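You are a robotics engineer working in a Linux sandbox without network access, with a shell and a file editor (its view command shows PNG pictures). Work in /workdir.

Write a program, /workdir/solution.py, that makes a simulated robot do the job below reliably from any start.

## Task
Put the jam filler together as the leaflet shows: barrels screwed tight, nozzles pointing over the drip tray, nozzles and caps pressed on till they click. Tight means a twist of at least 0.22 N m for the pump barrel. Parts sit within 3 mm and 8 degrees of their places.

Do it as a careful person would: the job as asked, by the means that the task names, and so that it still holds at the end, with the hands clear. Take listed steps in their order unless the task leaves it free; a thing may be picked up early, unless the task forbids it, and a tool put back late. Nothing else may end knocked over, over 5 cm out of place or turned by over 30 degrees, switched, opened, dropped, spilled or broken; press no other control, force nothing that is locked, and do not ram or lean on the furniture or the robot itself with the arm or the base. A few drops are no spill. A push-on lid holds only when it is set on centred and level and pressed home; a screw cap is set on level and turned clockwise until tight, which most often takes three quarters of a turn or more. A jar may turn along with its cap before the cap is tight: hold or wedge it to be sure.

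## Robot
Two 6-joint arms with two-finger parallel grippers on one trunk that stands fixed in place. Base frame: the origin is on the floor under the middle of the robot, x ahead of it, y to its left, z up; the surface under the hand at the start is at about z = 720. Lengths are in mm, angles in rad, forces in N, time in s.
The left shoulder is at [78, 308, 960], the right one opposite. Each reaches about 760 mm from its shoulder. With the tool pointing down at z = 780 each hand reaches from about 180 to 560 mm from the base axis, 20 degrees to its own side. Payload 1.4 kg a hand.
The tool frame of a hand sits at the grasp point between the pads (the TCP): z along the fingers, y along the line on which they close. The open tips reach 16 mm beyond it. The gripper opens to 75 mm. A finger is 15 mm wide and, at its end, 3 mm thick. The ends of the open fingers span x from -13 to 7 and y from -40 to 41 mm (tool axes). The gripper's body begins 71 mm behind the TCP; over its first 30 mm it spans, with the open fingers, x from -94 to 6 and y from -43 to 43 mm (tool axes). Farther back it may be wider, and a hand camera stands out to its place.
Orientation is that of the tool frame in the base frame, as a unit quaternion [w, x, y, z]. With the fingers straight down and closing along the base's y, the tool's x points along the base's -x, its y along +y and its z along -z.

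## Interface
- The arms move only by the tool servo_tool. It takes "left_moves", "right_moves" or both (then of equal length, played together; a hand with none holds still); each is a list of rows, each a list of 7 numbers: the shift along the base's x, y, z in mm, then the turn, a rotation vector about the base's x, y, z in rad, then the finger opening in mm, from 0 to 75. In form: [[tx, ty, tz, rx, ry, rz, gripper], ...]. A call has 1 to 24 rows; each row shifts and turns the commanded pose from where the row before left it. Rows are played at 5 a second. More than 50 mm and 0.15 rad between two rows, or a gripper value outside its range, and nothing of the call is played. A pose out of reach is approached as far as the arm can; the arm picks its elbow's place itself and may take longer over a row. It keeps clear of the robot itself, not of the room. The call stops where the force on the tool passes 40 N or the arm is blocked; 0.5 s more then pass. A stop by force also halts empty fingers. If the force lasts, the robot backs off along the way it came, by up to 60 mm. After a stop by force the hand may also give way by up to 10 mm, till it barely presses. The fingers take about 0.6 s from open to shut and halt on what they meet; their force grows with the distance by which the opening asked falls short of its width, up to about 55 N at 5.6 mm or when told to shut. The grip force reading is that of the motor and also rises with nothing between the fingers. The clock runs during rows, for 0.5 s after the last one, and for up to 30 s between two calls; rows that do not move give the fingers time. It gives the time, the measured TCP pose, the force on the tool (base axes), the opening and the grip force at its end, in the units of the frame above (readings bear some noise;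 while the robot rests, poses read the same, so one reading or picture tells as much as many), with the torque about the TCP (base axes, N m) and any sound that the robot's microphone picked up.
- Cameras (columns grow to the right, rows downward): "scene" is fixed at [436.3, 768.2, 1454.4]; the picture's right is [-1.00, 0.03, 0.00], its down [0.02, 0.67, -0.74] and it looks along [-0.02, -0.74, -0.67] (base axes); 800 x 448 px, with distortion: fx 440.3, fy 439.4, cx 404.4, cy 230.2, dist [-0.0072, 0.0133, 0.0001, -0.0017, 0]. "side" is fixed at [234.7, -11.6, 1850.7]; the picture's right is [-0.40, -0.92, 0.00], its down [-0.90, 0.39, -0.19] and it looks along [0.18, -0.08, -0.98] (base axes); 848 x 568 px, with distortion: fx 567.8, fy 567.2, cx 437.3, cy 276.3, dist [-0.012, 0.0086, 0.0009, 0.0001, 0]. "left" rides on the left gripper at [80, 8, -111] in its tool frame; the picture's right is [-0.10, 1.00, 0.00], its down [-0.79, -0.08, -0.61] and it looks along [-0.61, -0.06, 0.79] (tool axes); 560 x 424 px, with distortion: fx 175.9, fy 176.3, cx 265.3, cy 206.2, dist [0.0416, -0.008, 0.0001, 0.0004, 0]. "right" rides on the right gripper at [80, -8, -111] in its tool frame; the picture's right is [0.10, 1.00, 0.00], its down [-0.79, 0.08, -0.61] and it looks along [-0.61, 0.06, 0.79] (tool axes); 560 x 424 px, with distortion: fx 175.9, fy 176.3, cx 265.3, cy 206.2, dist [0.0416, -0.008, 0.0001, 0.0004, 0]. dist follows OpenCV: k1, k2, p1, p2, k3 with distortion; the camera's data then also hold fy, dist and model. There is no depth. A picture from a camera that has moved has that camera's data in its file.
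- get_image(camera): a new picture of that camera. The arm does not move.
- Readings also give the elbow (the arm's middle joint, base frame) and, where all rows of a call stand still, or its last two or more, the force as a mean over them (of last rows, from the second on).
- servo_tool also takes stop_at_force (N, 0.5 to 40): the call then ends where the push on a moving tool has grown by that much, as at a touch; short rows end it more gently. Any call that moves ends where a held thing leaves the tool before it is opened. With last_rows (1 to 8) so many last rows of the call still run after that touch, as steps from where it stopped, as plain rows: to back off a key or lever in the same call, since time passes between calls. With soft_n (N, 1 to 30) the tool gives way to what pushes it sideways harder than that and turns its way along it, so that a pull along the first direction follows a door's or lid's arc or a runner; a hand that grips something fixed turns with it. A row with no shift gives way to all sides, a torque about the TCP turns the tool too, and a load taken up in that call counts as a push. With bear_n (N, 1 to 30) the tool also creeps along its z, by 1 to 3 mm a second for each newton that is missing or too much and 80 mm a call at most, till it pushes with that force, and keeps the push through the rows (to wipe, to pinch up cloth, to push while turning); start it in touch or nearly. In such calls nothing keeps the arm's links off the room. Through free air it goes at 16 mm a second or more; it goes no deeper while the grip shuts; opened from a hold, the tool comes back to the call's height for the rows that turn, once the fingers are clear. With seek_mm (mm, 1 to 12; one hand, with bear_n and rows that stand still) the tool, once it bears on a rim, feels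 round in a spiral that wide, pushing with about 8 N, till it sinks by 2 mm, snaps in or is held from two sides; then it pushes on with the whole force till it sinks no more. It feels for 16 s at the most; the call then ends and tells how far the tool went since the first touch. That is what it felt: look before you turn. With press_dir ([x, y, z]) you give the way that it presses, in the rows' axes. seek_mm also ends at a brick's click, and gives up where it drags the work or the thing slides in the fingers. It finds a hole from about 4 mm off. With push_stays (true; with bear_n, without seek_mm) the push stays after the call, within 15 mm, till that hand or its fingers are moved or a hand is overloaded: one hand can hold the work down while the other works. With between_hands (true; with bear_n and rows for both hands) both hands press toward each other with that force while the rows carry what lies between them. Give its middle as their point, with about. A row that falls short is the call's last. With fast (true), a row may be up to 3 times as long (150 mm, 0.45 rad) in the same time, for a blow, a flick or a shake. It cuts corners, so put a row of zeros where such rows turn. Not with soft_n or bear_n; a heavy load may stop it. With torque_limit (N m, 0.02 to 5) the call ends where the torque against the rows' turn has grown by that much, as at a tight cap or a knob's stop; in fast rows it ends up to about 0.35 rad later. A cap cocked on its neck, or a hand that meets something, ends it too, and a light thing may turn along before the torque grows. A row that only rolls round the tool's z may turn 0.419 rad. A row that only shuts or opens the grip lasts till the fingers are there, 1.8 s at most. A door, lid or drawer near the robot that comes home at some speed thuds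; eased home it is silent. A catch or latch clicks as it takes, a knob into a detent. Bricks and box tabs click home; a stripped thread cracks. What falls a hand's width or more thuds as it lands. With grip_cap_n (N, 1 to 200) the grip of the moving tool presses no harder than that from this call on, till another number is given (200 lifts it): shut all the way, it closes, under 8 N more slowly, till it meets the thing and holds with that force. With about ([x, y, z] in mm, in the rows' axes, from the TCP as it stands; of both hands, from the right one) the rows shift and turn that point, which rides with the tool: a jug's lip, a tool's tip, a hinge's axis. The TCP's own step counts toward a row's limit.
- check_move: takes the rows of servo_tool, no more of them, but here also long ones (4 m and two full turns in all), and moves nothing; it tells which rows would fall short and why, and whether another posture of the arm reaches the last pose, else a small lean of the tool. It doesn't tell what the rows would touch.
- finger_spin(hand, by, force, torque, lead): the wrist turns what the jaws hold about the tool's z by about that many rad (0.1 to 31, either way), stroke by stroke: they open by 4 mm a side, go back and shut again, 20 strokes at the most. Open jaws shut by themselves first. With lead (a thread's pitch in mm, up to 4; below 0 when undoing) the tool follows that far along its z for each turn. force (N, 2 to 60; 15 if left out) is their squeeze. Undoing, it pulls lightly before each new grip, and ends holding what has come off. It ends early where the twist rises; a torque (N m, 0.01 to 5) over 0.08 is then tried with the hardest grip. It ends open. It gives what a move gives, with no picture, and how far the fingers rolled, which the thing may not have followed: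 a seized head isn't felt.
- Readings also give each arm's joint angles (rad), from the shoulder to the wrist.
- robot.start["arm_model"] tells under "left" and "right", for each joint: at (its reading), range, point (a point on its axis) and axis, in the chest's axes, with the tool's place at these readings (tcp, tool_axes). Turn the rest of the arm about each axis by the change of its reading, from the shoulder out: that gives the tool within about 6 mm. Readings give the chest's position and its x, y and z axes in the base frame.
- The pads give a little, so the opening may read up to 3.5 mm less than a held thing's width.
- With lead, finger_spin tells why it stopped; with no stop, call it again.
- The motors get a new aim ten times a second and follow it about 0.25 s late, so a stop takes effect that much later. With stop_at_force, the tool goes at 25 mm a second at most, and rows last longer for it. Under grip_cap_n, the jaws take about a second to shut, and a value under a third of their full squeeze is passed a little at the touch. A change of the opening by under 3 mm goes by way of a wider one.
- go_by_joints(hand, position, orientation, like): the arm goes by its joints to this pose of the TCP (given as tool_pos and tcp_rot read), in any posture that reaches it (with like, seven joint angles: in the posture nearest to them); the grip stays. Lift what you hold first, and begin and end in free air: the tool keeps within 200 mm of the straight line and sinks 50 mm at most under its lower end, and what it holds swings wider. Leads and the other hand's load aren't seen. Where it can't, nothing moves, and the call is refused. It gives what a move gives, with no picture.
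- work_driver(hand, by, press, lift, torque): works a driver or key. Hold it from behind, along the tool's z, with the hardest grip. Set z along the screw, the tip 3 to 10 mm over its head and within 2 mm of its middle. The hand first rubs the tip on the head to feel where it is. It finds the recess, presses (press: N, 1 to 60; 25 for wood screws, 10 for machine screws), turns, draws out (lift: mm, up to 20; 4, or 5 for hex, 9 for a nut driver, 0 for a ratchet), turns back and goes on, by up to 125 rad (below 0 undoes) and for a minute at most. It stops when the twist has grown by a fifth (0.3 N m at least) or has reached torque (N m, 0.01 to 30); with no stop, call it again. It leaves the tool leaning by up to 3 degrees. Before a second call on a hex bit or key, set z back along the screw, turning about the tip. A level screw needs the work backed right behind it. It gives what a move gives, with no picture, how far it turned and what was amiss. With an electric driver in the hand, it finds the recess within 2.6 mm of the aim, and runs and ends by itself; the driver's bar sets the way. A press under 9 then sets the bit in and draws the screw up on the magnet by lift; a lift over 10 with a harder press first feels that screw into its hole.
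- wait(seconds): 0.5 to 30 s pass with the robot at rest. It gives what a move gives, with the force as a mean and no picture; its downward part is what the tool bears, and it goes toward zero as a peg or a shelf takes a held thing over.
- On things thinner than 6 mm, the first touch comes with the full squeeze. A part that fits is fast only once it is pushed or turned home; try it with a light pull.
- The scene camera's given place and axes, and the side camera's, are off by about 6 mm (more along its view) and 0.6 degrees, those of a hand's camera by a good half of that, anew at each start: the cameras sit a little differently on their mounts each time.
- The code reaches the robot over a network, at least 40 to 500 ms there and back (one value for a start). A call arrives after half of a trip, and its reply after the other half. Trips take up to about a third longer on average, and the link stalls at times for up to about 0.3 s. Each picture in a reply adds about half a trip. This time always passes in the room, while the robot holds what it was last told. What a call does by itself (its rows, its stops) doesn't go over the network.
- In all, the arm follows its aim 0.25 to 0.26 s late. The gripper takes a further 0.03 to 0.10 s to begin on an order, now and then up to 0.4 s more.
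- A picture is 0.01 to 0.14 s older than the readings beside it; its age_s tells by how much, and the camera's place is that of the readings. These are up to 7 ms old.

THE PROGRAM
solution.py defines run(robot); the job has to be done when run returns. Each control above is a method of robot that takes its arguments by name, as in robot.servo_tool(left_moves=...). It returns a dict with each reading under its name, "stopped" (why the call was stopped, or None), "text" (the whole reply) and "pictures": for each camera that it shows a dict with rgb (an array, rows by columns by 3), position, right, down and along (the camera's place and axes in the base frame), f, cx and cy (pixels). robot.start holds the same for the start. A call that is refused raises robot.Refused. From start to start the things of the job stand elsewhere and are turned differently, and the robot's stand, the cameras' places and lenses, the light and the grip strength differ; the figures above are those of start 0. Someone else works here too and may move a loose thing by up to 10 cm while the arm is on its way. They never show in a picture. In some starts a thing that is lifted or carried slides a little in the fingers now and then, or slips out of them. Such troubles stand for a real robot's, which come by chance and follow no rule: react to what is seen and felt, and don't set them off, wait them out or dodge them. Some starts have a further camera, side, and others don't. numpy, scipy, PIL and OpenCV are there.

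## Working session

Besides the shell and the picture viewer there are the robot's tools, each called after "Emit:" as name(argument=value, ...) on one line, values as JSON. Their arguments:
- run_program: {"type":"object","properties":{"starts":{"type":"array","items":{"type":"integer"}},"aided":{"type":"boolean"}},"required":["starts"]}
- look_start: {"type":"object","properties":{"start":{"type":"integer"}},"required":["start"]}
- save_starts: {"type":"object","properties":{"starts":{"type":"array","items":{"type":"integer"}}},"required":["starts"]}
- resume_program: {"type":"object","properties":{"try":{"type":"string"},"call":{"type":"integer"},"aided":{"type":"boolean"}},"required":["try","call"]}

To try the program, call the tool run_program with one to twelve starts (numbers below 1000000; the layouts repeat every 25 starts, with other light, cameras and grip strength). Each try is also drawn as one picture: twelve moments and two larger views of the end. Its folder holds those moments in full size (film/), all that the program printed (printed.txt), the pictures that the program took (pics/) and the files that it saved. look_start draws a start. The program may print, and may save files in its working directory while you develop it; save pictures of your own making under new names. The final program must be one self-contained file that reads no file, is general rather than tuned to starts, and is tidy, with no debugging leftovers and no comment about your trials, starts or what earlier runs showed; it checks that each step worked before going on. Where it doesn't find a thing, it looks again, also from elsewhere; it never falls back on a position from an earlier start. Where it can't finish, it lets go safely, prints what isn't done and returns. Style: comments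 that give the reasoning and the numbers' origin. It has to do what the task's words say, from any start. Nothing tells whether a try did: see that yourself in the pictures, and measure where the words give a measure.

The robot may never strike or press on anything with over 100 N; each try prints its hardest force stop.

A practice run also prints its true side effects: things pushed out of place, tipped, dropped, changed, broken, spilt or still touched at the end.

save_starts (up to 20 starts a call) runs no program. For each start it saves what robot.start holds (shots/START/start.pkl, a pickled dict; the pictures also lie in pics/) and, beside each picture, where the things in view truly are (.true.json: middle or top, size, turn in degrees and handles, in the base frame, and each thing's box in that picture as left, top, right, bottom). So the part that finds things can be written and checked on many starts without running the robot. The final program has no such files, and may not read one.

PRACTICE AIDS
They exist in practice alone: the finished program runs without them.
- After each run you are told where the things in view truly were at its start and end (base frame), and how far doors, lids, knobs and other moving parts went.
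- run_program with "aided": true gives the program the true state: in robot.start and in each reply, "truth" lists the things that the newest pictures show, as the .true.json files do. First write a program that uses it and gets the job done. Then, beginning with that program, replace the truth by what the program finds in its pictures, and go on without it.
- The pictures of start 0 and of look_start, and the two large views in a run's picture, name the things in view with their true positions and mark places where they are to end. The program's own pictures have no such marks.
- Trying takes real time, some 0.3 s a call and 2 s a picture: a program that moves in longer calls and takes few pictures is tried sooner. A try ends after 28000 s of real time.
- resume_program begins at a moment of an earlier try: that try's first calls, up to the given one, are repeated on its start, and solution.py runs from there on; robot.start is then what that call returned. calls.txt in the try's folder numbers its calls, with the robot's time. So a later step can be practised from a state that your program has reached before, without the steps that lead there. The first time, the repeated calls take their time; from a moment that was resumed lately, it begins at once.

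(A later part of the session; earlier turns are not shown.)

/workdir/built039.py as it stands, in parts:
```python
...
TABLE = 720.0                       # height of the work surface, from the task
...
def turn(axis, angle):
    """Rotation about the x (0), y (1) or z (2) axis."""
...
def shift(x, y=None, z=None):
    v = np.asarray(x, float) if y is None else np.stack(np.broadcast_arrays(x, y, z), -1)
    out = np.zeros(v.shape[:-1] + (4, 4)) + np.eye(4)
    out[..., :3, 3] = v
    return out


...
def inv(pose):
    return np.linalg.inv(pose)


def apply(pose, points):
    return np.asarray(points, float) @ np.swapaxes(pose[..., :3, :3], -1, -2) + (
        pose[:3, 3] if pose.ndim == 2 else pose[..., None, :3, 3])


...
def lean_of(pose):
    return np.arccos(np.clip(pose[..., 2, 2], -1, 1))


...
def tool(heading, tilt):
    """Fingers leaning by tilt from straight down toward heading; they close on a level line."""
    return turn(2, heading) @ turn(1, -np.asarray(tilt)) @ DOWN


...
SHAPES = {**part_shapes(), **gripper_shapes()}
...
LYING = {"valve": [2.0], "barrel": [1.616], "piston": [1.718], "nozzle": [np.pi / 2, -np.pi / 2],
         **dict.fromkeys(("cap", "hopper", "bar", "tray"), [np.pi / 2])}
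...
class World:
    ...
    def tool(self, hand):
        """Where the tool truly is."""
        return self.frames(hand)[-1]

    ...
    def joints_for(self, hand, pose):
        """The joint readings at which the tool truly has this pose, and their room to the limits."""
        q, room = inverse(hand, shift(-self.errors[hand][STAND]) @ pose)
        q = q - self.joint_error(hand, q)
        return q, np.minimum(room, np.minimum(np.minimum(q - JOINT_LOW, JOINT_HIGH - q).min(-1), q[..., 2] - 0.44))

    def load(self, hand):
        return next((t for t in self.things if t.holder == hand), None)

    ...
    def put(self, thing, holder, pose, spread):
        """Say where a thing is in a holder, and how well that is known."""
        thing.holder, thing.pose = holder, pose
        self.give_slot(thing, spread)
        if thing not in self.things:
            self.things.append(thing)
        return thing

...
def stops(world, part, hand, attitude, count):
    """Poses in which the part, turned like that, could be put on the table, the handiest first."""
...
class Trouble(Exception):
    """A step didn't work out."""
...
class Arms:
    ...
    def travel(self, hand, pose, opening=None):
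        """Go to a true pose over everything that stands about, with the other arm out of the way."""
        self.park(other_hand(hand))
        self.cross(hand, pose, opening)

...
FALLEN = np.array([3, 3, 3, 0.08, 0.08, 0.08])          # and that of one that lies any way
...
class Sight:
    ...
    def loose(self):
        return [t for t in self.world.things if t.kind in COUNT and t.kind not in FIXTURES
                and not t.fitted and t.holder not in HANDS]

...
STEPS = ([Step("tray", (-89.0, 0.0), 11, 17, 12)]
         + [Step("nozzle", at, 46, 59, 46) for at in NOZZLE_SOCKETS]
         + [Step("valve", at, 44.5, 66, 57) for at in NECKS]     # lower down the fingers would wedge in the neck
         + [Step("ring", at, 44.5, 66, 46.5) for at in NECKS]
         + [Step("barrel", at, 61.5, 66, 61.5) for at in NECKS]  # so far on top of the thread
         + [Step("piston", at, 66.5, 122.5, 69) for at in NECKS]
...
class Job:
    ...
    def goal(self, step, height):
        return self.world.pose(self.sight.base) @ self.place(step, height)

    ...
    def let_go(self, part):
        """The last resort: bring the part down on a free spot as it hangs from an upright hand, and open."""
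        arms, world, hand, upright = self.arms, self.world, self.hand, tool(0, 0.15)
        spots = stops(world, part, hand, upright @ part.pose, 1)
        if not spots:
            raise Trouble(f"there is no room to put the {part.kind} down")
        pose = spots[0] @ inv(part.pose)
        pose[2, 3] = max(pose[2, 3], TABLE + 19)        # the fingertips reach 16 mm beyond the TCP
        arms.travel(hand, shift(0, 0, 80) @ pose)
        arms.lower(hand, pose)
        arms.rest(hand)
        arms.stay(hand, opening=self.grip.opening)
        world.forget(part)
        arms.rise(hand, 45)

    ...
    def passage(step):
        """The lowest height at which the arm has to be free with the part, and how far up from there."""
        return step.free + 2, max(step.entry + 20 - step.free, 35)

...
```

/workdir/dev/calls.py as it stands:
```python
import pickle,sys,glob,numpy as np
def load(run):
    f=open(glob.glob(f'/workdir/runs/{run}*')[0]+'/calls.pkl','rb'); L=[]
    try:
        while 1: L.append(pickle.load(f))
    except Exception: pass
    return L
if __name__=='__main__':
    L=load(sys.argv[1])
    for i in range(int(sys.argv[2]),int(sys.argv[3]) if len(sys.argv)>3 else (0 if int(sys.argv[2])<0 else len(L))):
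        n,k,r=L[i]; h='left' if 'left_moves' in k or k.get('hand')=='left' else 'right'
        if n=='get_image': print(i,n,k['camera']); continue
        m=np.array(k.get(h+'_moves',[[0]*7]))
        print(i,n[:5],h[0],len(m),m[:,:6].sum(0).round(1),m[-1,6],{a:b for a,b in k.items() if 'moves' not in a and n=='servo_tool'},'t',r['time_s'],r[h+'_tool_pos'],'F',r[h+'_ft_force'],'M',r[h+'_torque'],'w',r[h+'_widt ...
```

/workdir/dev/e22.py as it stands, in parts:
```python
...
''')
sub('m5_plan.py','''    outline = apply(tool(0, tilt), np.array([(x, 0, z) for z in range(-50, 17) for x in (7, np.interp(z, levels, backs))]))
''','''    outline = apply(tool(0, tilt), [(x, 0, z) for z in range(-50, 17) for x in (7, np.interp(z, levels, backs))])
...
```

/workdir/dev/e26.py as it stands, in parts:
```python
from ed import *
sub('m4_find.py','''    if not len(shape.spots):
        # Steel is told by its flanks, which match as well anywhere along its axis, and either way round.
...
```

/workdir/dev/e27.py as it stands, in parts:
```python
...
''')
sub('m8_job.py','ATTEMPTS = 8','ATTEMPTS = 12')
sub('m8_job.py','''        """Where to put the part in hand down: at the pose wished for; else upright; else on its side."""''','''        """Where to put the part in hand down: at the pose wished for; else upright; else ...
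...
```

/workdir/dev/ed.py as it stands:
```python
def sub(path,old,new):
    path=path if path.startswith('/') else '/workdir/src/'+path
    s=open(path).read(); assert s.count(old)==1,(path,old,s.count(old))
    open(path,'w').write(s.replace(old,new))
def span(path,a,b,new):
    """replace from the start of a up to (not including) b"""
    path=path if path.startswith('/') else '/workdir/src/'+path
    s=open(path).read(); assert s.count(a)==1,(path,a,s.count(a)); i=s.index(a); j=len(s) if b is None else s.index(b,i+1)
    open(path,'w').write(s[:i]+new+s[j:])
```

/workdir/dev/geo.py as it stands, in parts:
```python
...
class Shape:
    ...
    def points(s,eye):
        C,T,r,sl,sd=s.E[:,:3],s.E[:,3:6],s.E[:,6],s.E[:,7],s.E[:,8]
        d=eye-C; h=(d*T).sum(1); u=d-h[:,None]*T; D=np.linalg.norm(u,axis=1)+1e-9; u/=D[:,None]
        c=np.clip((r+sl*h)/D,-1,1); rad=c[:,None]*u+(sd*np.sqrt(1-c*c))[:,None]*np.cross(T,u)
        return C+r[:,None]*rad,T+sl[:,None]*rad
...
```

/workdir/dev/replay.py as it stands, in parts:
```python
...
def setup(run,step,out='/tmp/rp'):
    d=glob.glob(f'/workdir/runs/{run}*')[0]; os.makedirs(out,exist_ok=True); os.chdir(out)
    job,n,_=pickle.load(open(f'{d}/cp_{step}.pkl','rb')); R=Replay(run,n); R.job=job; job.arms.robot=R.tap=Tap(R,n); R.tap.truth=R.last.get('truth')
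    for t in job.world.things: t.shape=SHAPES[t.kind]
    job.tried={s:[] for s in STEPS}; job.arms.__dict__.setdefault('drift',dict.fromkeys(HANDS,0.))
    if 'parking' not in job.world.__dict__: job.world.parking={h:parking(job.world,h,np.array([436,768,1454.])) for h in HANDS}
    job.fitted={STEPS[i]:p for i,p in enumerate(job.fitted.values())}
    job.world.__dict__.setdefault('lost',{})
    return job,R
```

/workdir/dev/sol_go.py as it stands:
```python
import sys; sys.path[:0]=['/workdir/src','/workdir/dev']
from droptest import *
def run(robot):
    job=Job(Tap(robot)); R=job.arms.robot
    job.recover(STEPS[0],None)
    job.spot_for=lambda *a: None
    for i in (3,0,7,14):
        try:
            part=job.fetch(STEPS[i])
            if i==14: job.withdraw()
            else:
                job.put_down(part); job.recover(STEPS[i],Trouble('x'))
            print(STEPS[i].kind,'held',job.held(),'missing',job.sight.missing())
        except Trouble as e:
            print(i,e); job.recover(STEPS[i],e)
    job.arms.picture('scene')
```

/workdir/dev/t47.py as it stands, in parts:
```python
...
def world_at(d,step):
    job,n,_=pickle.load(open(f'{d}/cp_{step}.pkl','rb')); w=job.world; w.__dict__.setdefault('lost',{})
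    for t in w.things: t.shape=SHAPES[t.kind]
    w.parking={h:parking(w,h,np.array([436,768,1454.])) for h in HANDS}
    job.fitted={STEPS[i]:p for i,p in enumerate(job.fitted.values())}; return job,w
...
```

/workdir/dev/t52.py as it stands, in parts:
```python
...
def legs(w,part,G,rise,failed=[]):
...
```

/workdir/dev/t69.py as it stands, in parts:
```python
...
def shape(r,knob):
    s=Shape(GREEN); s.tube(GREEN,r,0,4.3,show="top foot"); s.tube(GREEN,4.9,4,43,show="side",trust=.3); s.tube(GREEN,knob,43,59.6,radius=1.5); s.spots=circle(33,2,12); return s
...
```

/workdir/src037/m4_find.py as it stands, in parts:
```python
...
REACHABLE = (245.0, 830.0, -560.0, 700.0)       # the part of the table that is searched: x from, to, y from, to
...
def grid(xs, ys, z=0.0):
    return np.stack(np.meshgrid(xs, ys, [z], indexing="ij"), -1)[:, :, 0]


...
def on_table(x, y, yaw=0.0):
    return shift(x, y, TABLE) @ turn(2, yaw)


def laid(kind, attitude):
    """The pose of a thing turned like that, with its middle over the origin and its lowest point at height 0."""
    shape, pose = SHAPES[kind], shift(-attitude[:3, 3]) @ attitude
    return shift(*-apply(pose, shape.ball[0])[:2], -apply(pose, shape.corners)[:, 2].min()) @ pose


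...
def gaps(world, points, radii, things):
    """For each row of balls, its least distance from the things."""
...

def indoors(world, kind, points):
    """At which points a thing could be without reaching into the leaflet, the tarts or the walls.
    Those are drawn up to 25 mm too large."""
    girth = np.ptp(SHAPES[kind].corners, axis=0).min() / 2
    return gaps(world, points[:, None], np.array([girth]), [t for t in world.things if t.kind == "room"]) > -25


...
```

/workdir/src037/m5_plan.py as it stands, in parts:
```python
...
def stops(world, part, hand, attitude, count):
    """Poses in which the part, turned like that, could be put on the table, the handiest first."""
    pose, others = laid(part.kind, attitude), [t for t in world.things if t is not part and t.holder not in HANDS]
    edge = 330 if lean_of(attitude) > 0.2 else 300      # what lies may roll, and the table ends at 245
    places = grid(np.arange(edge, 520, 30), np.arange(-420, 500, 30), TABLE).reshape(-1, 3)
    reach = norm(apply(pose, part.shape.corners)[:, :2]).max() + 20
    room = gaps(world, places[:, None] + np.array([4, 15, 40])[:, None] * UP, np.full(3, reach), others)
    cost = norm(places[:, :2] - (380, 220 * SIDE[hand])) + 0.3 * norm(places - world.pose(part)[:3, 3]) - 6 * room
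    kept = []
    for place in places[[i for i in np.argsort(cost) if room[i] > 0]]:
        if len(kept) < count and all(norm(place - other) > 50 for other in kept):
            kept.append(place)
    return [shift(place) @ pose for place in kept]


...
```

Emit:
run_program(starts=[443,447], aided=true)

```text
start 443: the program ran to its end; ended at 298 s after 151 calls; force stops 0; side effects: none; picture: runs/038_start443/film.png
truly, at the start (base frame, mm): drip tray middle [287.0, -248.0, 729.0], turned -90.0 degrees; pump valve middle [417.0, 145.0, 730.0], turned 179.0 degrees; seal ring middle [290.0, 242.0, 724.0], turned -76.0 degrees; piston middle [635.0, -8.0, 769.0], turned 133.0 degrees; pump valve middle [366.0, 294.0, 730.0], turned 83.0 degrees; seal ring middle [684.0, 227.0, 724.0], turned 168.0 degrees; piston middle [571.0, 404.0, 769.0], turned -123.0 degrees; push bar middle [294.0, 8.0, 732.0], turned -91.0 degrees; jam hopper middle [592.0, -256.0, 787.0], turned -100.0 degrees; follower plate middle [406.0, -214.0, 750.0], turned -86.0 degrees; hopper lid middle [438.0, 394.0, 736.0], turned 109.0 degrees; pump barrel middle [489.0, 188.0, 755.0], turned -9.0 degrees; piston cap middle [608.0, 157.0, 731.0], turned 144.0 degrees; filling nozzle middle [502.0, -184.0, 747.0], turned -100.0 degrees; pump barrel middle [407.0, 221.0, 755.0], turned 157.0 degrees; piston cap middle [299.0, -124.0, 731.0], turned -21.0 degrees
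truly, at the end (base frame, mm): drip tray middle [331.0, -358.0, 729.0], turned -179.0 degrees; pump valve middle [417.0, 145.0, 730.0], turned 179.0 degrees; seal ring middle [290.0, 242.0, 724.0], turned -76.0 degrees; piston middle [635.0, -8.0, 769.0], turned 133.0 degrees; pump valve middle [386.0, 300.0, 730.0], turned 82.0 degrees; seal ring middle [684.0, 227.0, 724.0], turned 168.0 degrees; piston middle [571.0, 404.0, 769.0], turned -123.0 degrees; push bar middle [294.0, 8.0, 732.0], turned -91.0 degrees; jam hopper middle [493.0, -400.0, 767.0], turned -31.0 degrees; follower plate middle [406.0, -214.0, 750.0], turned -86.0 degrees; hopper lid middle [438.0, 394.0, 736.0], turned 109.0 degrees; pump barrel middle [508.0, 209.0, 755.0], turned 6.0 degrees; piston cap middle [608.0, 157.0, 731.0], turned 144.0 degrees; filling nozzle middle [502.0, -184.0, 747.0], turned -100.0 degrees; pump barrel middle [407.0, 221.0, 755.0], turned 157.0 degrees; piston cap middle [299.0, -124.0, 731.0], turned -21.0 degrees
valve held None missing []
tray held None missing []
barrel held None missing []
hopper held None missing ['hopper']

start 447: the program ran to its end; ended at 428 s after 191 calls; force stops 0; side effects: filler barrel0 on the floor; picture: runs/038_start447/film.png
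truly, at the start (base frame, mm): drip tray middle [407.0, -192.0, 729.0], turned -101.0 degrees; pump valve middle [515.0, 332.0, 730.0], turned -92.0 degrees; seal ring middle [451.0, 359.0, 724.0], turned -74.0 degrees; piston middle [732.0, 210.0, 769.0], turned -175.0 degrees; pump valve middle [451.0, 432.0, 730.0], turned -35.0 degrees; seal ring middle [370.0, 258.0, 724.0], turned -127.0 degrees; piston middle [564.0, 256.0, 769.0], turned -67.0 degrees; push bar middle [376.0, 70.0, 732.0], turned 96.0 degrees; jam hopper middle [679.0, -160.0, 787.0], turned -95.0 degrees; follower plate middle [511.0, -313.0, 750.0], turned 74.0 degrees; hopper lid middle [612.0, 421.0, 736.0], turned 22.0 degrees; pump barrel middle [648.0, 262.0, 755.0], turned -55.0 degrees; piston cap middle [440.0, 246.0, 731.0], turned -81.0 degrees; filling nozzle middle [583.0, -97.0, 747.0], turned -95.0 degrees; pump barrel middle [745.0, 378.0, 755.0], turned -131.0 degrees; piston cap middle [385.0, -80.0, 731.0], turned -2.0 degrees
truly, at the end (base frame, mm): drip tray middle [395.0, -212.0, 729.0], turned -90.0 degrees; pump valve middle [515.0, 332.0, 730.0], turned -92.0 degrees; seal ring middle [451.0, 359.0, 724.0], turned -74.0 degrees; piston middle [732.0, 210.0, 769.0], turned -175.0 degrees; pump valve middle [526.0, 493.0, 730.0], turned -32.0 degrees; seal ring middle [370.0, 258.0, 724.0], turned -127.0 degrees; piston middle [564.0, 256.0, 769.0], turned -67.0 degrees; push bar middle [376.0, 70.0, 732.0], turned 96.0 degrees; jam hopper middle [354.0, -392.0, 760.0], turned -103.0 degrees; follower plate middle [511.0, -313.0, 750.0], turned 74.0 degrees; hopper lid middle [612.0, 421.0, 736.0], turned 22.0 degrees; pump barrel middle [430.0, 359.0, 23.0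], turned -91.0 degrees; piston cap middle [440.0, 246.0, 731.0], turned -81.0 degrees; filling nozzle middle [583.0, -97.0, 747.0], turned -95.0 degrees; pump barrel middle [745.0, 378.0, 755.0], turned -131.0 degrees; piston cap middle [385.0, -80.0, 731.0], turned -2.0 degrees
3 the valve isn't where it was
tray held None missing []
barrel held None missing []
hopper held None missing ['hopper']
```

```bash
cd /workdir; cp built037.py solution.py
```

```text
(no output)
```

```bash
cd /workdir/dev; export OMP_NUM_THREADS=1 OPENBLAS_NUM_THREADS=1; cat > e28.py <<'E'
from ed import *
span('m8_job.py','''        """The last resort: bring''','''        arms.travel(hand, shift(0, 0, 80) @ pose)''','''        """The last resort: bring the part down on a free spot, as upright as the hand's tilt makes it, and open."""
        arms, world, hand = self.arms, self.world, self.hand
        attitudes = sorted((tool(0, tilt) @ part.pose for tilt in np.arange(0, 1.1, 0.05)), key=lean_of)
        poses = (spot @ inv(part.pose) for attitude in attitudes for spot in stops(world, part, hand, attitude, 12))
        pose = next((p for p in poses if world.joints_for(hand, np.array([p, shift(0, 0, 80) @ p]))[1].min() > 0), None)
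        if pose is None:
            raise Trouble(f"there is no room to put the {part.kind} down")
        pose[2, 3] = max(pose[2, 3], TABLE + 17)        # the fingertips reach 16 mm beyond the TCP
''')
E
python e28.py; sed -i 's/for i in (3,0,7,14)/for i in (7,14)/; s/job.put_down(part); job.recover(STEPS\[i\],Trouble(.x.))/job.put_down(part); job.sight.known("barrel") and job.recover(STEPS[i],Trouble("x"))/' sol_go.py; grep -n "def let_go" -A18 ../src/m8_job.py; python build.py /workdir/built039.py; python lint.py /workdir/built039.py | grep -v "unused local"; awk 'length>120' /workdir/built039.py; cp sol_go.py /workdir/solution.py
```

```text
136:    def let_go(self, part):
137-        """The last resort: bring the part down on a free spot, as upright as the hand's tilt makes it, and open."""
138-        arms, world, hand = self.arms, self.world, self.hand
139-        attitudes = sorted((tool(0, tilt) @ part.pose for tilt in np.arange(0, 1.1, 0.05)), key=lean_of)
140-        poses = (spot @ inv(part.pose) for attitude in attitudes for spot in stops(world, part, hand, attitude, 12))
141-        pose = next((p for p in poses if world.joints_for(hand, np.array([p, shift(0, 0, 80) @ p]))[1].min() > 0), None)
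142-        if pose is None:
143-            raise Trouble(f"there is no room to put the {part.kind} down")
144-        pose[2, 3] = max(pose[2, 3], TABLE + 17)        # the fingertips reach 16 mm beyond the TCP
145-        arms.travel(hand, shift(0, 0, 80) @ pose)
146-        arms.lower(hand, pose)
147-        arms.rest(hand)
148-        arms.stay(hand, opening=self.grip.opening)
149-        world.forget(part)
150-        arms.rise(hand, 45)
151-
152-    def put_down(self, part, *wish):
153-        """Put the part in hand on the table."""
154-        arms, world, hand, spot = self.arms, self.world, self.hand, self.spot_for(part, list(wish))
2574 lines; longest 120
unused globals ['run']
unused methods [] unused attrs []
unknown []
```

Emit:
run_program(starts=[447], aided=true)

```text
start 447: the program ran to its end; ended at 319 s after 132 calls; force stops 0; side effects: filler barrel0 on the floor; picture: runs/039_start447/film.png
truly, at the start (base frame, mm): drip tray middle [407.0, -192.0, 729.0], turned -101.0 degrees; pump valve middle [515.0, 332.0, 730.0], turned -92.0 degrees; seal ring middle [451.0, 359.0, 724.0], turned -74.0 degrees; piston middle [732.0, 210.0, 769.0], turned -175.0 degrees; pump valve middle [451.0, 432.0, 730.0], turned -35.0 degrees; seal ring middle [370.0, 258.0, 724.0], turned -127.0 degrees; piston middle [564.0, 256.0, 769.0], turned -67.0 degrees; push bar middle [376.0, 70.0, 732.0], turned 96.0 degrees; jam hopper middle [679.0, -160.0, 787.0], turned -95.0 degrees; follower plate middle [511.0, -313.0, 750.0], turned 74.0 degrees; hopper lid middle [612.0, 421.0, 736.0], turned 22.0 degrees; pump barrel middle [648.0, 262.0, 755.0], turned -55.0 degrees; piston cap middle [440.0, 246.0, 731.0], turned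 -81.0 degrees; filling nozzle middle [583.0, -97.0, 747.0], turned -95.0 degrees; pump barrel middle [745.0, 378.0, 755.0], turned -131.0 degrees; piston cap middle [385.0, -80.0, 731.0], turned -2.0 degrees
truly, at the end (base frame, mm): drip tray middle [407.0, -192.0, 729.0], turned -101.0 degrees; pump valve middle [515.0, 332.0, 730.0], turned -92.0 degrees; seal ring middle [451.0, 359.0, 724.0], turned -74.0 degrees; piston middle [732.0, 210.0, 769.0], turned -175.0 degrees; pump valve middle [451.0, 432.0, 730.0], turned -35.0 degrees; seal ring middle [370.0, 258.0, 724.0], turned -127.0 degrees; piston middle [564.0, 256.0, 769.0], turned -67.0 degrees; push bar middle [376.0, 70.0, 732.0], turned 96.0 degrees; jam hopper middle [371.0, -331.0, 779.0], turned -108.0 degrees; follower plate middle [511.0, -313.0, 750.0], turned 74.0 degrees; hopper lid middle [612.0, 421.0, 736.0], turned 22.0 degrees; pump barrel middle [-320.0, 365.0, 23.0], turned -96.0 degrees; piston cap middle [440.0, 246.0, 731.0], turned -81.0 degrees; filling nozzle middle [583.0, -97.0, 747.0], turned -95.0 degrees; pump barrel middle [745.0, 378.0, 755.0], turned -131.0 degrees; piston cap middle [385.0, -80.0, 731.0], turned -2.0 degrees
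barrel held None missing []
hopper held None missing ['hopper']
```

```bash
cd /workdir; cp built037.py solution.py
```

```text
(no output)
```

```bash
cd /workdir/runs/039_start447; cut -c1-210 log.txt | grep -v "find \|vantage" | head -50; cd ../../dev; python calls.py 039_start447 24 50 | cut -c1-230
```

```text
0    mount left [-2. -1.  0.] [-2.5 -0.9 -0.6]
0    mount right [-6.  0.  5.] [-6.7 -0.3  5.1]
24    trace base 0.64
24    trace rack 0.64
24    trace base 0.65
24    trace rack 0.64
24 ### 7 barrel left tilt 25 cost 0.5 at [641.6 264.2 719.5] lean 0 
31      . [[2.3, -0.3, -1.2]] 
31     home 1 [[2.3, -0.3, -1.2]] [ 1.8 -0.3 -1. ] q3 0.81
33      . [[0.6, 0.4, -2.2]] 
34      . [[0.9, 0.6, 1.0]] 
34     home 2 [[0.9, 0.6, 1.0]] [ 3.   0.5 -2.4] q3 0.84
40    short ached as far as the arm can: row 1 (row 1: the arm would meet the robot's body; short by 4.0 mm and 0.017 rad)
41    heard thud
42    heard thud
54    trace base 0.61
54    trace rack 0.57
54    enter barrel 116/0.12 lean 0 [558.5 112.6 816. ] 
54    enter barrel 80/0.08 lean 0 [559.6  -7.1 816.6] 
54    suspects barrel [[278.0, 346.0, 742.0], [314.0, 382.0, 742.0], [293.0, 439.0, 742.0], [257.0, 298.0, 742.0], [314.0, 319.0, 742.0]]
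58    close barrel fallen 0.25 standing [0.18]
63    close barrel fallen 0.29 standing [0.2]
68    close barrel fallen 0.31 standing [0.17]
77    close barrel fallen 0.20 standing [0.21]
92    trace base 0.62
92    trace rack 0.63
92    enter barrel 329/0.14 lean 0 [558.7 112.6 815.8] 
92    enter barrel 374/0.16 lean 1 [559.   -6.4 817.2] 
92    suspects barrel [[452.0, 358.0, 742.0], [371.0, 265.0, 742.0], [275.0, 514.0, 742.0], [260.0, 403.0, 742.0], [287.0, 469.0, 742.0]]
99    close barrel fallen 0.32 standing [0.21]
110    close barrel fallen 0.45 standing [0.27]
110    enter barrel 136/0.52 lean 102 [363.7 259.2 749.5] 
110 ### 14 hopper right tilt 55 cost 2.3 at [ 673.6 -158.2  728. ] lean 0 
114    gone? None barrel 28/0.14 0.30 
116      . [[1.0, 1.3, -1.1]] 
116     home 1 [[1.0, 1.3, -1.1]] [ 0.7  1.  -1. ] q3 1.27
118      . [[0.1, 1.5, -0.1]] 
118     home 1 [[0.1, 1.5, -0.1]] [ 0.8  2.1 -1.1] q3 1.30
121    out of rack [ 1.  -0.6 -2.9] 1.00/9 [-1.1  1.7 -0.1  0.6  0.5  1.2]
24 get_image right
25 servo r 12 [-188.8    9.4   50.5   -0.    -0.     0.3] 75.0 {} t 58.0 [249.7, -335.6, 980.7] F [0.9, -1.5, 1.0] M [-0.03, -0.03, -0.02] w 75.0 0.0  
26 servo l 20 [ 4.002e+02 -1.449e+02 -1.466e+02 -0.000e+00 -3.000e-01 -0.000e+00] 60.5 {} t 62.7 [644.1, 262.0, 835.5] F [4.3, 0.1, 0.1] M [-0.06, 0.01, -0.04] w 61.1 0.1  
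27 go_by l 1 [0 0 0 0 0 0] 0 {} t 63.6 [642.8, 260.7, 833.6] F [6.3, 0.3, 0.5] M [0.01, 0.01, 0.0] w 61.1 0.1  
28 get_image left
29 get_image scene
30 servo l 1 [  4.5   0.2 -17.5   0.   -0.    0. ] 60.5 {} t 65.6 [647.7, 261.0, 819.4] F [3.5, 0.2, 1.3] M [-0.02, 0.05, -0.02] w 61.1 0.2  
31 servo l 4 [  0.4  -0.1 -14.1  -0.    0.   -0. ] 60.5 {} t 67.2 [648.8, 261.9, 807.5] F [0.6, -0.5, 0.5] M [-0.03, 0.01, -0.03] w 61.1 0.0  
32 get_image left
33 servo l 4 [  0.8   0.4 -19.1   0.    0.    0. ] 60.5 {} t 69.1 [649.6, 261.8, 790.6] F [0.3, 0.7, 0.4] M [-0.03, 0.04, 0.0] w 61.1 0.0  
34 servo l 4 [ 0.5  0.2 -1.7 -0.  -0.   0. ] 60.5 {} t 70.6 [649.4, 261.5, 787.4] F [1.3, 0.1, 1.3] M [0.01, 0.03, -0.03] w 61.1 0.2  
35 servo l 1 [0. 0. 0. 0. 0. 0.] 0.0 {'grip_cap_n': 200} t 72.3 [652.1, 261.6, 786.9] F [3.9, 0.2, 2.3] M [0.02, 0.09, -0.06] w 40.7 50.9  
36 servo l 3 [-2.1 -0.4 46.1 -0.   0.  -0. ] 0.0 {} t 73.6 [651.5, 261.6, 826.2] F [1.6, -1.2, -3.7] M [-0.01, -0.01, -0.01] w 40.7 50.6  
37 get_image left
38 servo l 19 [-337.3   68.7   29.7    0.     0.    -0. ] 0.0 {} t 78.6 [306.2, 330.9, 861.8] F [0.0, -0.7, -0.6] M [-0.03, 0.03, 0.03] w 40.7 51.0  
39 servo l 17 [ -0.9  -0.3 -84.7  -0.    0.    0. ] 0.0 {'stop_at_force': 9} t 82.8 [307.6, 331.4, 776.6] F [0.2, -0.6, 0.2] M [0.03, 0.04, 0.04] w 40.7 51.3  
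40 servo l 1 [-4.3  1.2  0.1  0.   0.   0. ] 0.0 {} t 83.8 [308.1, 331.3, 776.5] F [-0.8, -1.2, 0.3] M [0.02, 0.02, 0.09] w 40.7 50.5  
41 servo l 1 [0. 0. 0. 0. 0. 0.] 60.5 {} t 84.9 [308.6, 331.6, 776.8] F [-0.6, -0.5, -0.6] M [-0.02, 0.01, 0.02] w 60.9 0.0  thud
42 servo l 3 [-0.6  0.2 46.9 -0.  -0.   0. ] 60.5 {} t 86.2 [314.6, 332.3, 823.1] F [0.2, -0.2, -2.3] M [-0.01, -0.04, 0.05] w 60.9 0.1  thud
43 go_by l 1 [0 0 0 0 0 0] 0 {} t 87.2 [309.1, 331.4, 822.5] F [1.7, -0.1, -1.4] M [0.0, -0.03, -0.02] w 60.9 0.0  
44 servo l 1 [ 1.6 -0.1 -0.9  0.  -0.  -0. ] 60.5 {} t 88.1 [308.3, 331.4, 822.8] F [0.3, -0.4, -0.8] M [0.03, -0.01, 0.02] w 60.9 0.1  
45 servo l 3 [-2.8 -0.3 46.3 -0.   0.   0. ] 60.5 {} t 89.5 [310.8, 331.2, 869.8] F [1.2, 0.4, -1.1] M [-0.02, -0.04, 0.01] w 60.9 0.2  
46 servo l 10 [-59.6  73.4 111.3   0.    0.2   0. ] 60.5 {} t 92.2 [247.2, 405.2, 978.9] F [-0.1, -0.3, -1.9] M [0.0, -0.02, 0.03] w 60.9 0.0  
47 get_image scene
48 servo l 10 [100.9 -75.7 -23.8  -0.    0.2   0. ] 60.5 {} t 95.5 [348.8, 327.6, 955.4] F [-2.4, -0.1, -1.8] M [0.0, -0.03, -0.02] w 60.9 0.1  
49 get_image left
```

View /workdir/runs/039_start447/film.png

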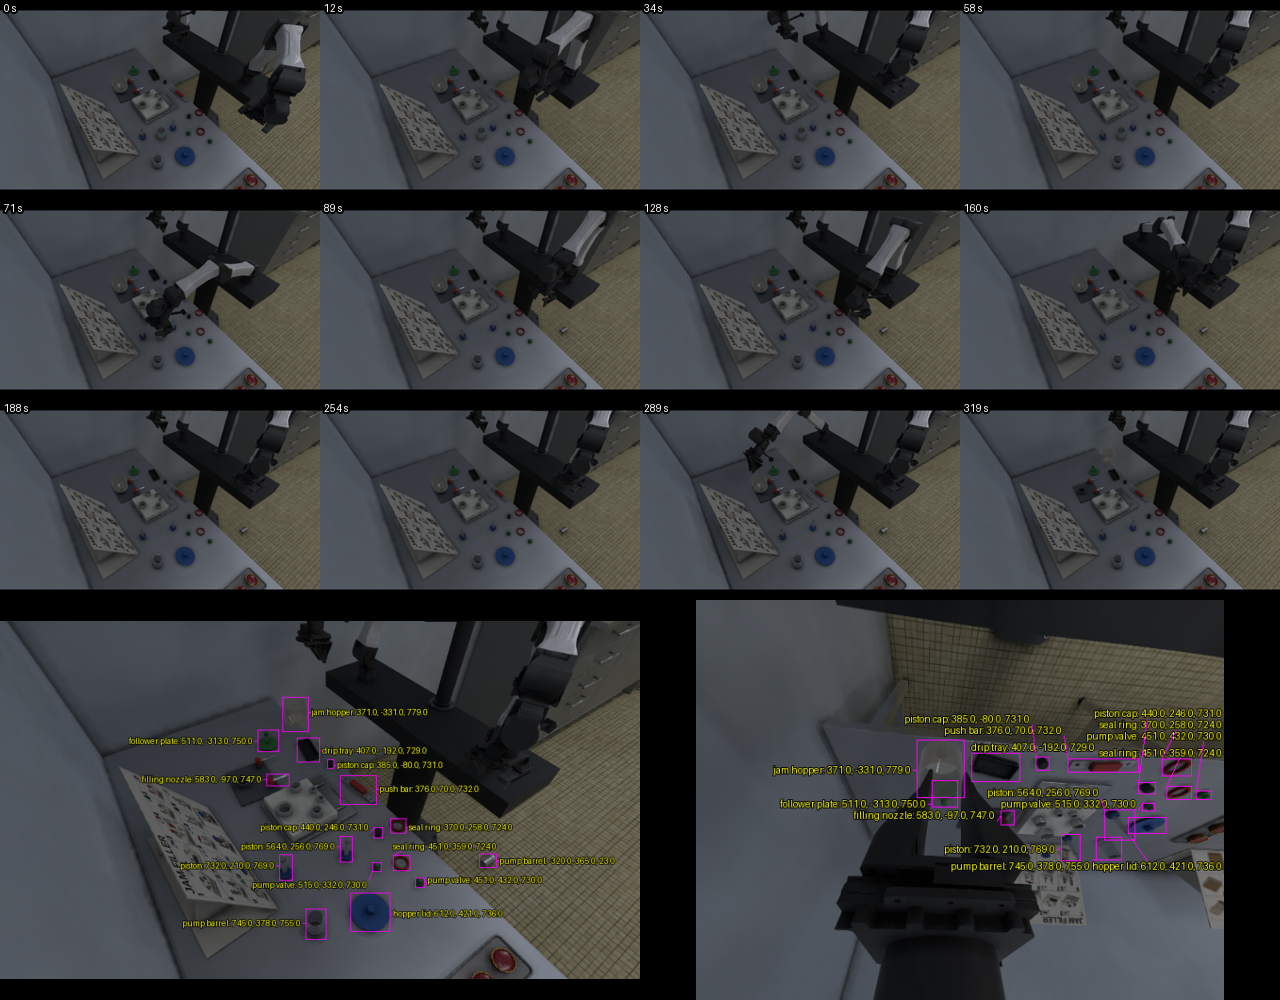

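```bash
cd /workdir/dev; export OMP_NUM_THREADS=1 OPENBLAS_NUM_THREADS=1; cat > e29.py <<'E'
from ed import *
sub('m4_find.py','''def indoors(world, kind, points):
    """At which points a thing could be without reaching into the leaflet, the tarts or the walls.
    Those are drawn up to 25 mm too large."""
''','''def table_edge(world):
    """The x of the table's front edge, which lies 220 mm before the place where the base was first seen."""
    return max([REACHABLE[0]] + [t.pose[0, 3] - 220 for t in world.things if t.kind == "room"])


def indoors(world, kind, points):
    """At which points a thing could be without falling off the table or reaching into the leaflet, the tarts
    or the walls. Those are drawn up to 25 mm too large."""
''')
sub('m4_find.py','''    return gaps(world, points[:, None], np.array([girth]), [t for t in world.things if t.kind == "room"]) > -25
''','''    gap = gaps(world, points[:, None], np.array([girth]), [t for t in world.things if t.kind == "room"])
    return (gap > -25) & (points[:, 0] > table_edge(world) - 15)
''')
sub('m5_plan.py','''    edge = 330 if lean_of(attitude) > 0.2 else 300      # what lies may roll, and the table ends at 245
    places = grid(np.arange(edge, 520, 30), np.arange(-420, 500, 30), TABLE).reshape(-1, 3)
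''','''    edge, margin = table_edge(world), 85 if lean_of(attitude) > 0.2 else 55     # what lies may roll
    places = grid(edge + np.arange(margin, 275, 30), np.arange(-420, 500, 30), TABLE).reshape(-1, 3)
''')
E
python e29.py; cat > t75.py <<'E'
from t52 import *
import json
# the nearest any part's footprint comes to the robot, against the base's x
out={}
for d in sorted(glob.glob('/workdir/runs/02[34]*/cp_0.pkl')+glob.glob('/workdir/runs/03[01]*/cp_1.pkl')):
    job,_,_=pickle.load(open(d,'rb')); w=job.world
    if not job.sight.base: continue
    for t in w.things: t.shape=SHAPES[t.kind]
    lo=min(apply(w.pose(t),t.shape.corners)[:,0].min() for t in w.things if t.kind!='room')
    out.setdefault(int(round((w.pose(job.sight.base)[0,3]-15)/50)*50+15),[]).append((round(lo),round(table_edge(w))))
for k in sorted(out): print(k,sorted(out[k])[:6],len(out[k]))
E
python t75.py; cat > t76.py <<'E'
from t52 import *
rng=np.random.default_rng(int(sys.argv[1]))
D=[]
for f in sorted(glob.glob('/workdir/runs/03[01]*/cp_9.pkl')):
    job,w=world_at(os.path.dirname(f),9)
    if w.pose(job.sight.base)[0,3]>(540 if sys.argv[1]=='0' else 490): D.append(os.path.dirname(f))
for step in (7,9,12,14,3):
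  for k in range(3):
    d=D[rng.integers(len(D))]
    if not os.path.exists(f'{d}/cp_{step}.pkl'): continue
    job,w=world_at(d,step); st=STEPS[step]; lo,rise=job.passage(st); G=job.goal(st,lo)
    part=[t for t in job.sight.loose() if t.kind==st.kind][0]; a=w.pose(part)[:2,3]
    for _ in range(200):
        p=a+rng.uniform(0,.6)*(G[:2,3]-a)+rng.normal(size=2)*30
        P=on_table(*p,rng.uniform(0,6.28))@laid(st.kind,turn(0,LYING[st.kind][0])); c=apply(P,part.shape.corners)
        if p[0]>table_edge(w)+20 and gaps(w,c[None],np.zeros(len(c)),[t for t in w.things if t is not part])[0]>1: break
    w.put(part,None,P,FALLEN); s=legs(w,part,G,rise); print(st.kind,'edge %.0f'%table_edge(w),p.round(),s,w.pose(part)[:2,3].round(),flush=True)
E
timeout 70 python t76.py 0 > /tmp/c0 2>&1 & timeout 70 python t76.py 1 > /tmp/c1 2>&1; wait; cat /tmp/c0 /tmp/c1; python build.py /workdir/built040.py; python lint.py /workdir/built040.py | grep -v "unused local"; awk 'length>120' /workdir/built040.py
```

```text
465 [(240, 245), (242, 245), (243, 245), (246, 245), (247, 246), (250, 246)] 13
515 [(287, 296), (300, 294), (303, 296), (314, 290), (315, 299), (317, 288)] 10
565 [(343, 342)] 1
barrel edge 342 [609. 222.] l t100 w42 c7 >93 | l t50 w42 c2 2s [487. 295.]
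barrel edge 342 [615. 226.] l t-70 w42 c9 >93 | l t50 w42 c2 2s [504. 300.]
barrel edge 342 [580. 193.] l t100 w42 c7 >93 | l t50 w42 c2 3s [487. 295.]
piston edge 342 [676. 204.] NONE 2s [638. 173.]
piston edge 342 [716. 215.] NONE 2s [675. 190.]
piston edge 342 [680. 230.] l t-60 w14 c7 0s [713. 195.]
cap edge 342 [389.  17.] l t-50 w23 c3 0s [394.   8.]
cap edge 342 [405.   1.] l t65 w23 c3 0s [409.  11.]
cap edge 342 [409.  24.] l t70 w23 c5 0s [410.  35.]
hopper edge 342 [664. -84.] r t-20 w7 c8 >0 | l t40 w6 c1 1s [ 397. -210.]
hopper edge 342 [677. -64.] r t55 w7 c9 0s [707. -14.]
hopper edge 342 [644. -84.] r t-100 w32 c7 >90 | r t55 w7 c2 3s [ 427. -121.]
valve edge 342 [503. 414.] l t-120 w23 c14 >115 | r t-70 w23 c9 >34 | l t35 w13 c3 17s [ 427. -216.]
valve edge 342 [486. 326.] l t140 w23 c16 >115 | r t80 w23 c9 >34 | l t35 w13 c3 18s [ 422. -213.]
barrel edge 300 [406. 187.] l t-50 w42 c3 0s [416. 153.]
barrel edge 300 [391. 222.] l t100 w42 c7 >93 | l t70 w42 c3 3s [398. 240.]
barrel edge 297 [659. 103.] l t110 w42 c7 >93 | l t60 w42 c2 1s [365. 300.]
piston edge 299 [637. 207.] l t70 w14 c4 0s [645. 159.]
piston edge 296 [430. 230.] l t120 w14 c9 >98 | r t70 w14 c3 2s [ 339. -126.]
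piston edge 300 [676.  64.] l t-50 w14 c8 1s [705.  25.]
cap edge 342 [367. -81.] l t-50 w23 c3 0s [372. -91.]
cap edge 288 [406. 228.] l t50 w23 c3 0s [407. 217.]
cap edge 299 [415. 233.] l t100 w23 c7 >90 | l t55 w23 c3 2s [379. 261.]
hopper edge 290 [ 596. -142.] r t120 w32 c7 >90 | l t40 w6 c2 4s [375. 211.]
hopper edge 299 [635. -16.] r t130 w32 c7 >90 | l t45 w6 c2 4s [384. 271.]
hopper edge 300 [ 655. -142.] r t110 w32 c7 >90 | l t45 w6 c2 2s [385. 181.]
valve edge 299 [526. 231.] l t-100 w23 c17 >115 | r t-70 w23 c8 >34 | r t45 w13 c4 26s [ 387. -275.]
2580 lines; longest 120
unused globals ['run']
unused methods [] unused attrs []
unknown []
```

```bash
cd /workdir; cp built040.py solution.py; cp -r src src040; grep -c "DEV\|log(" solution.py
```

```text
0
```

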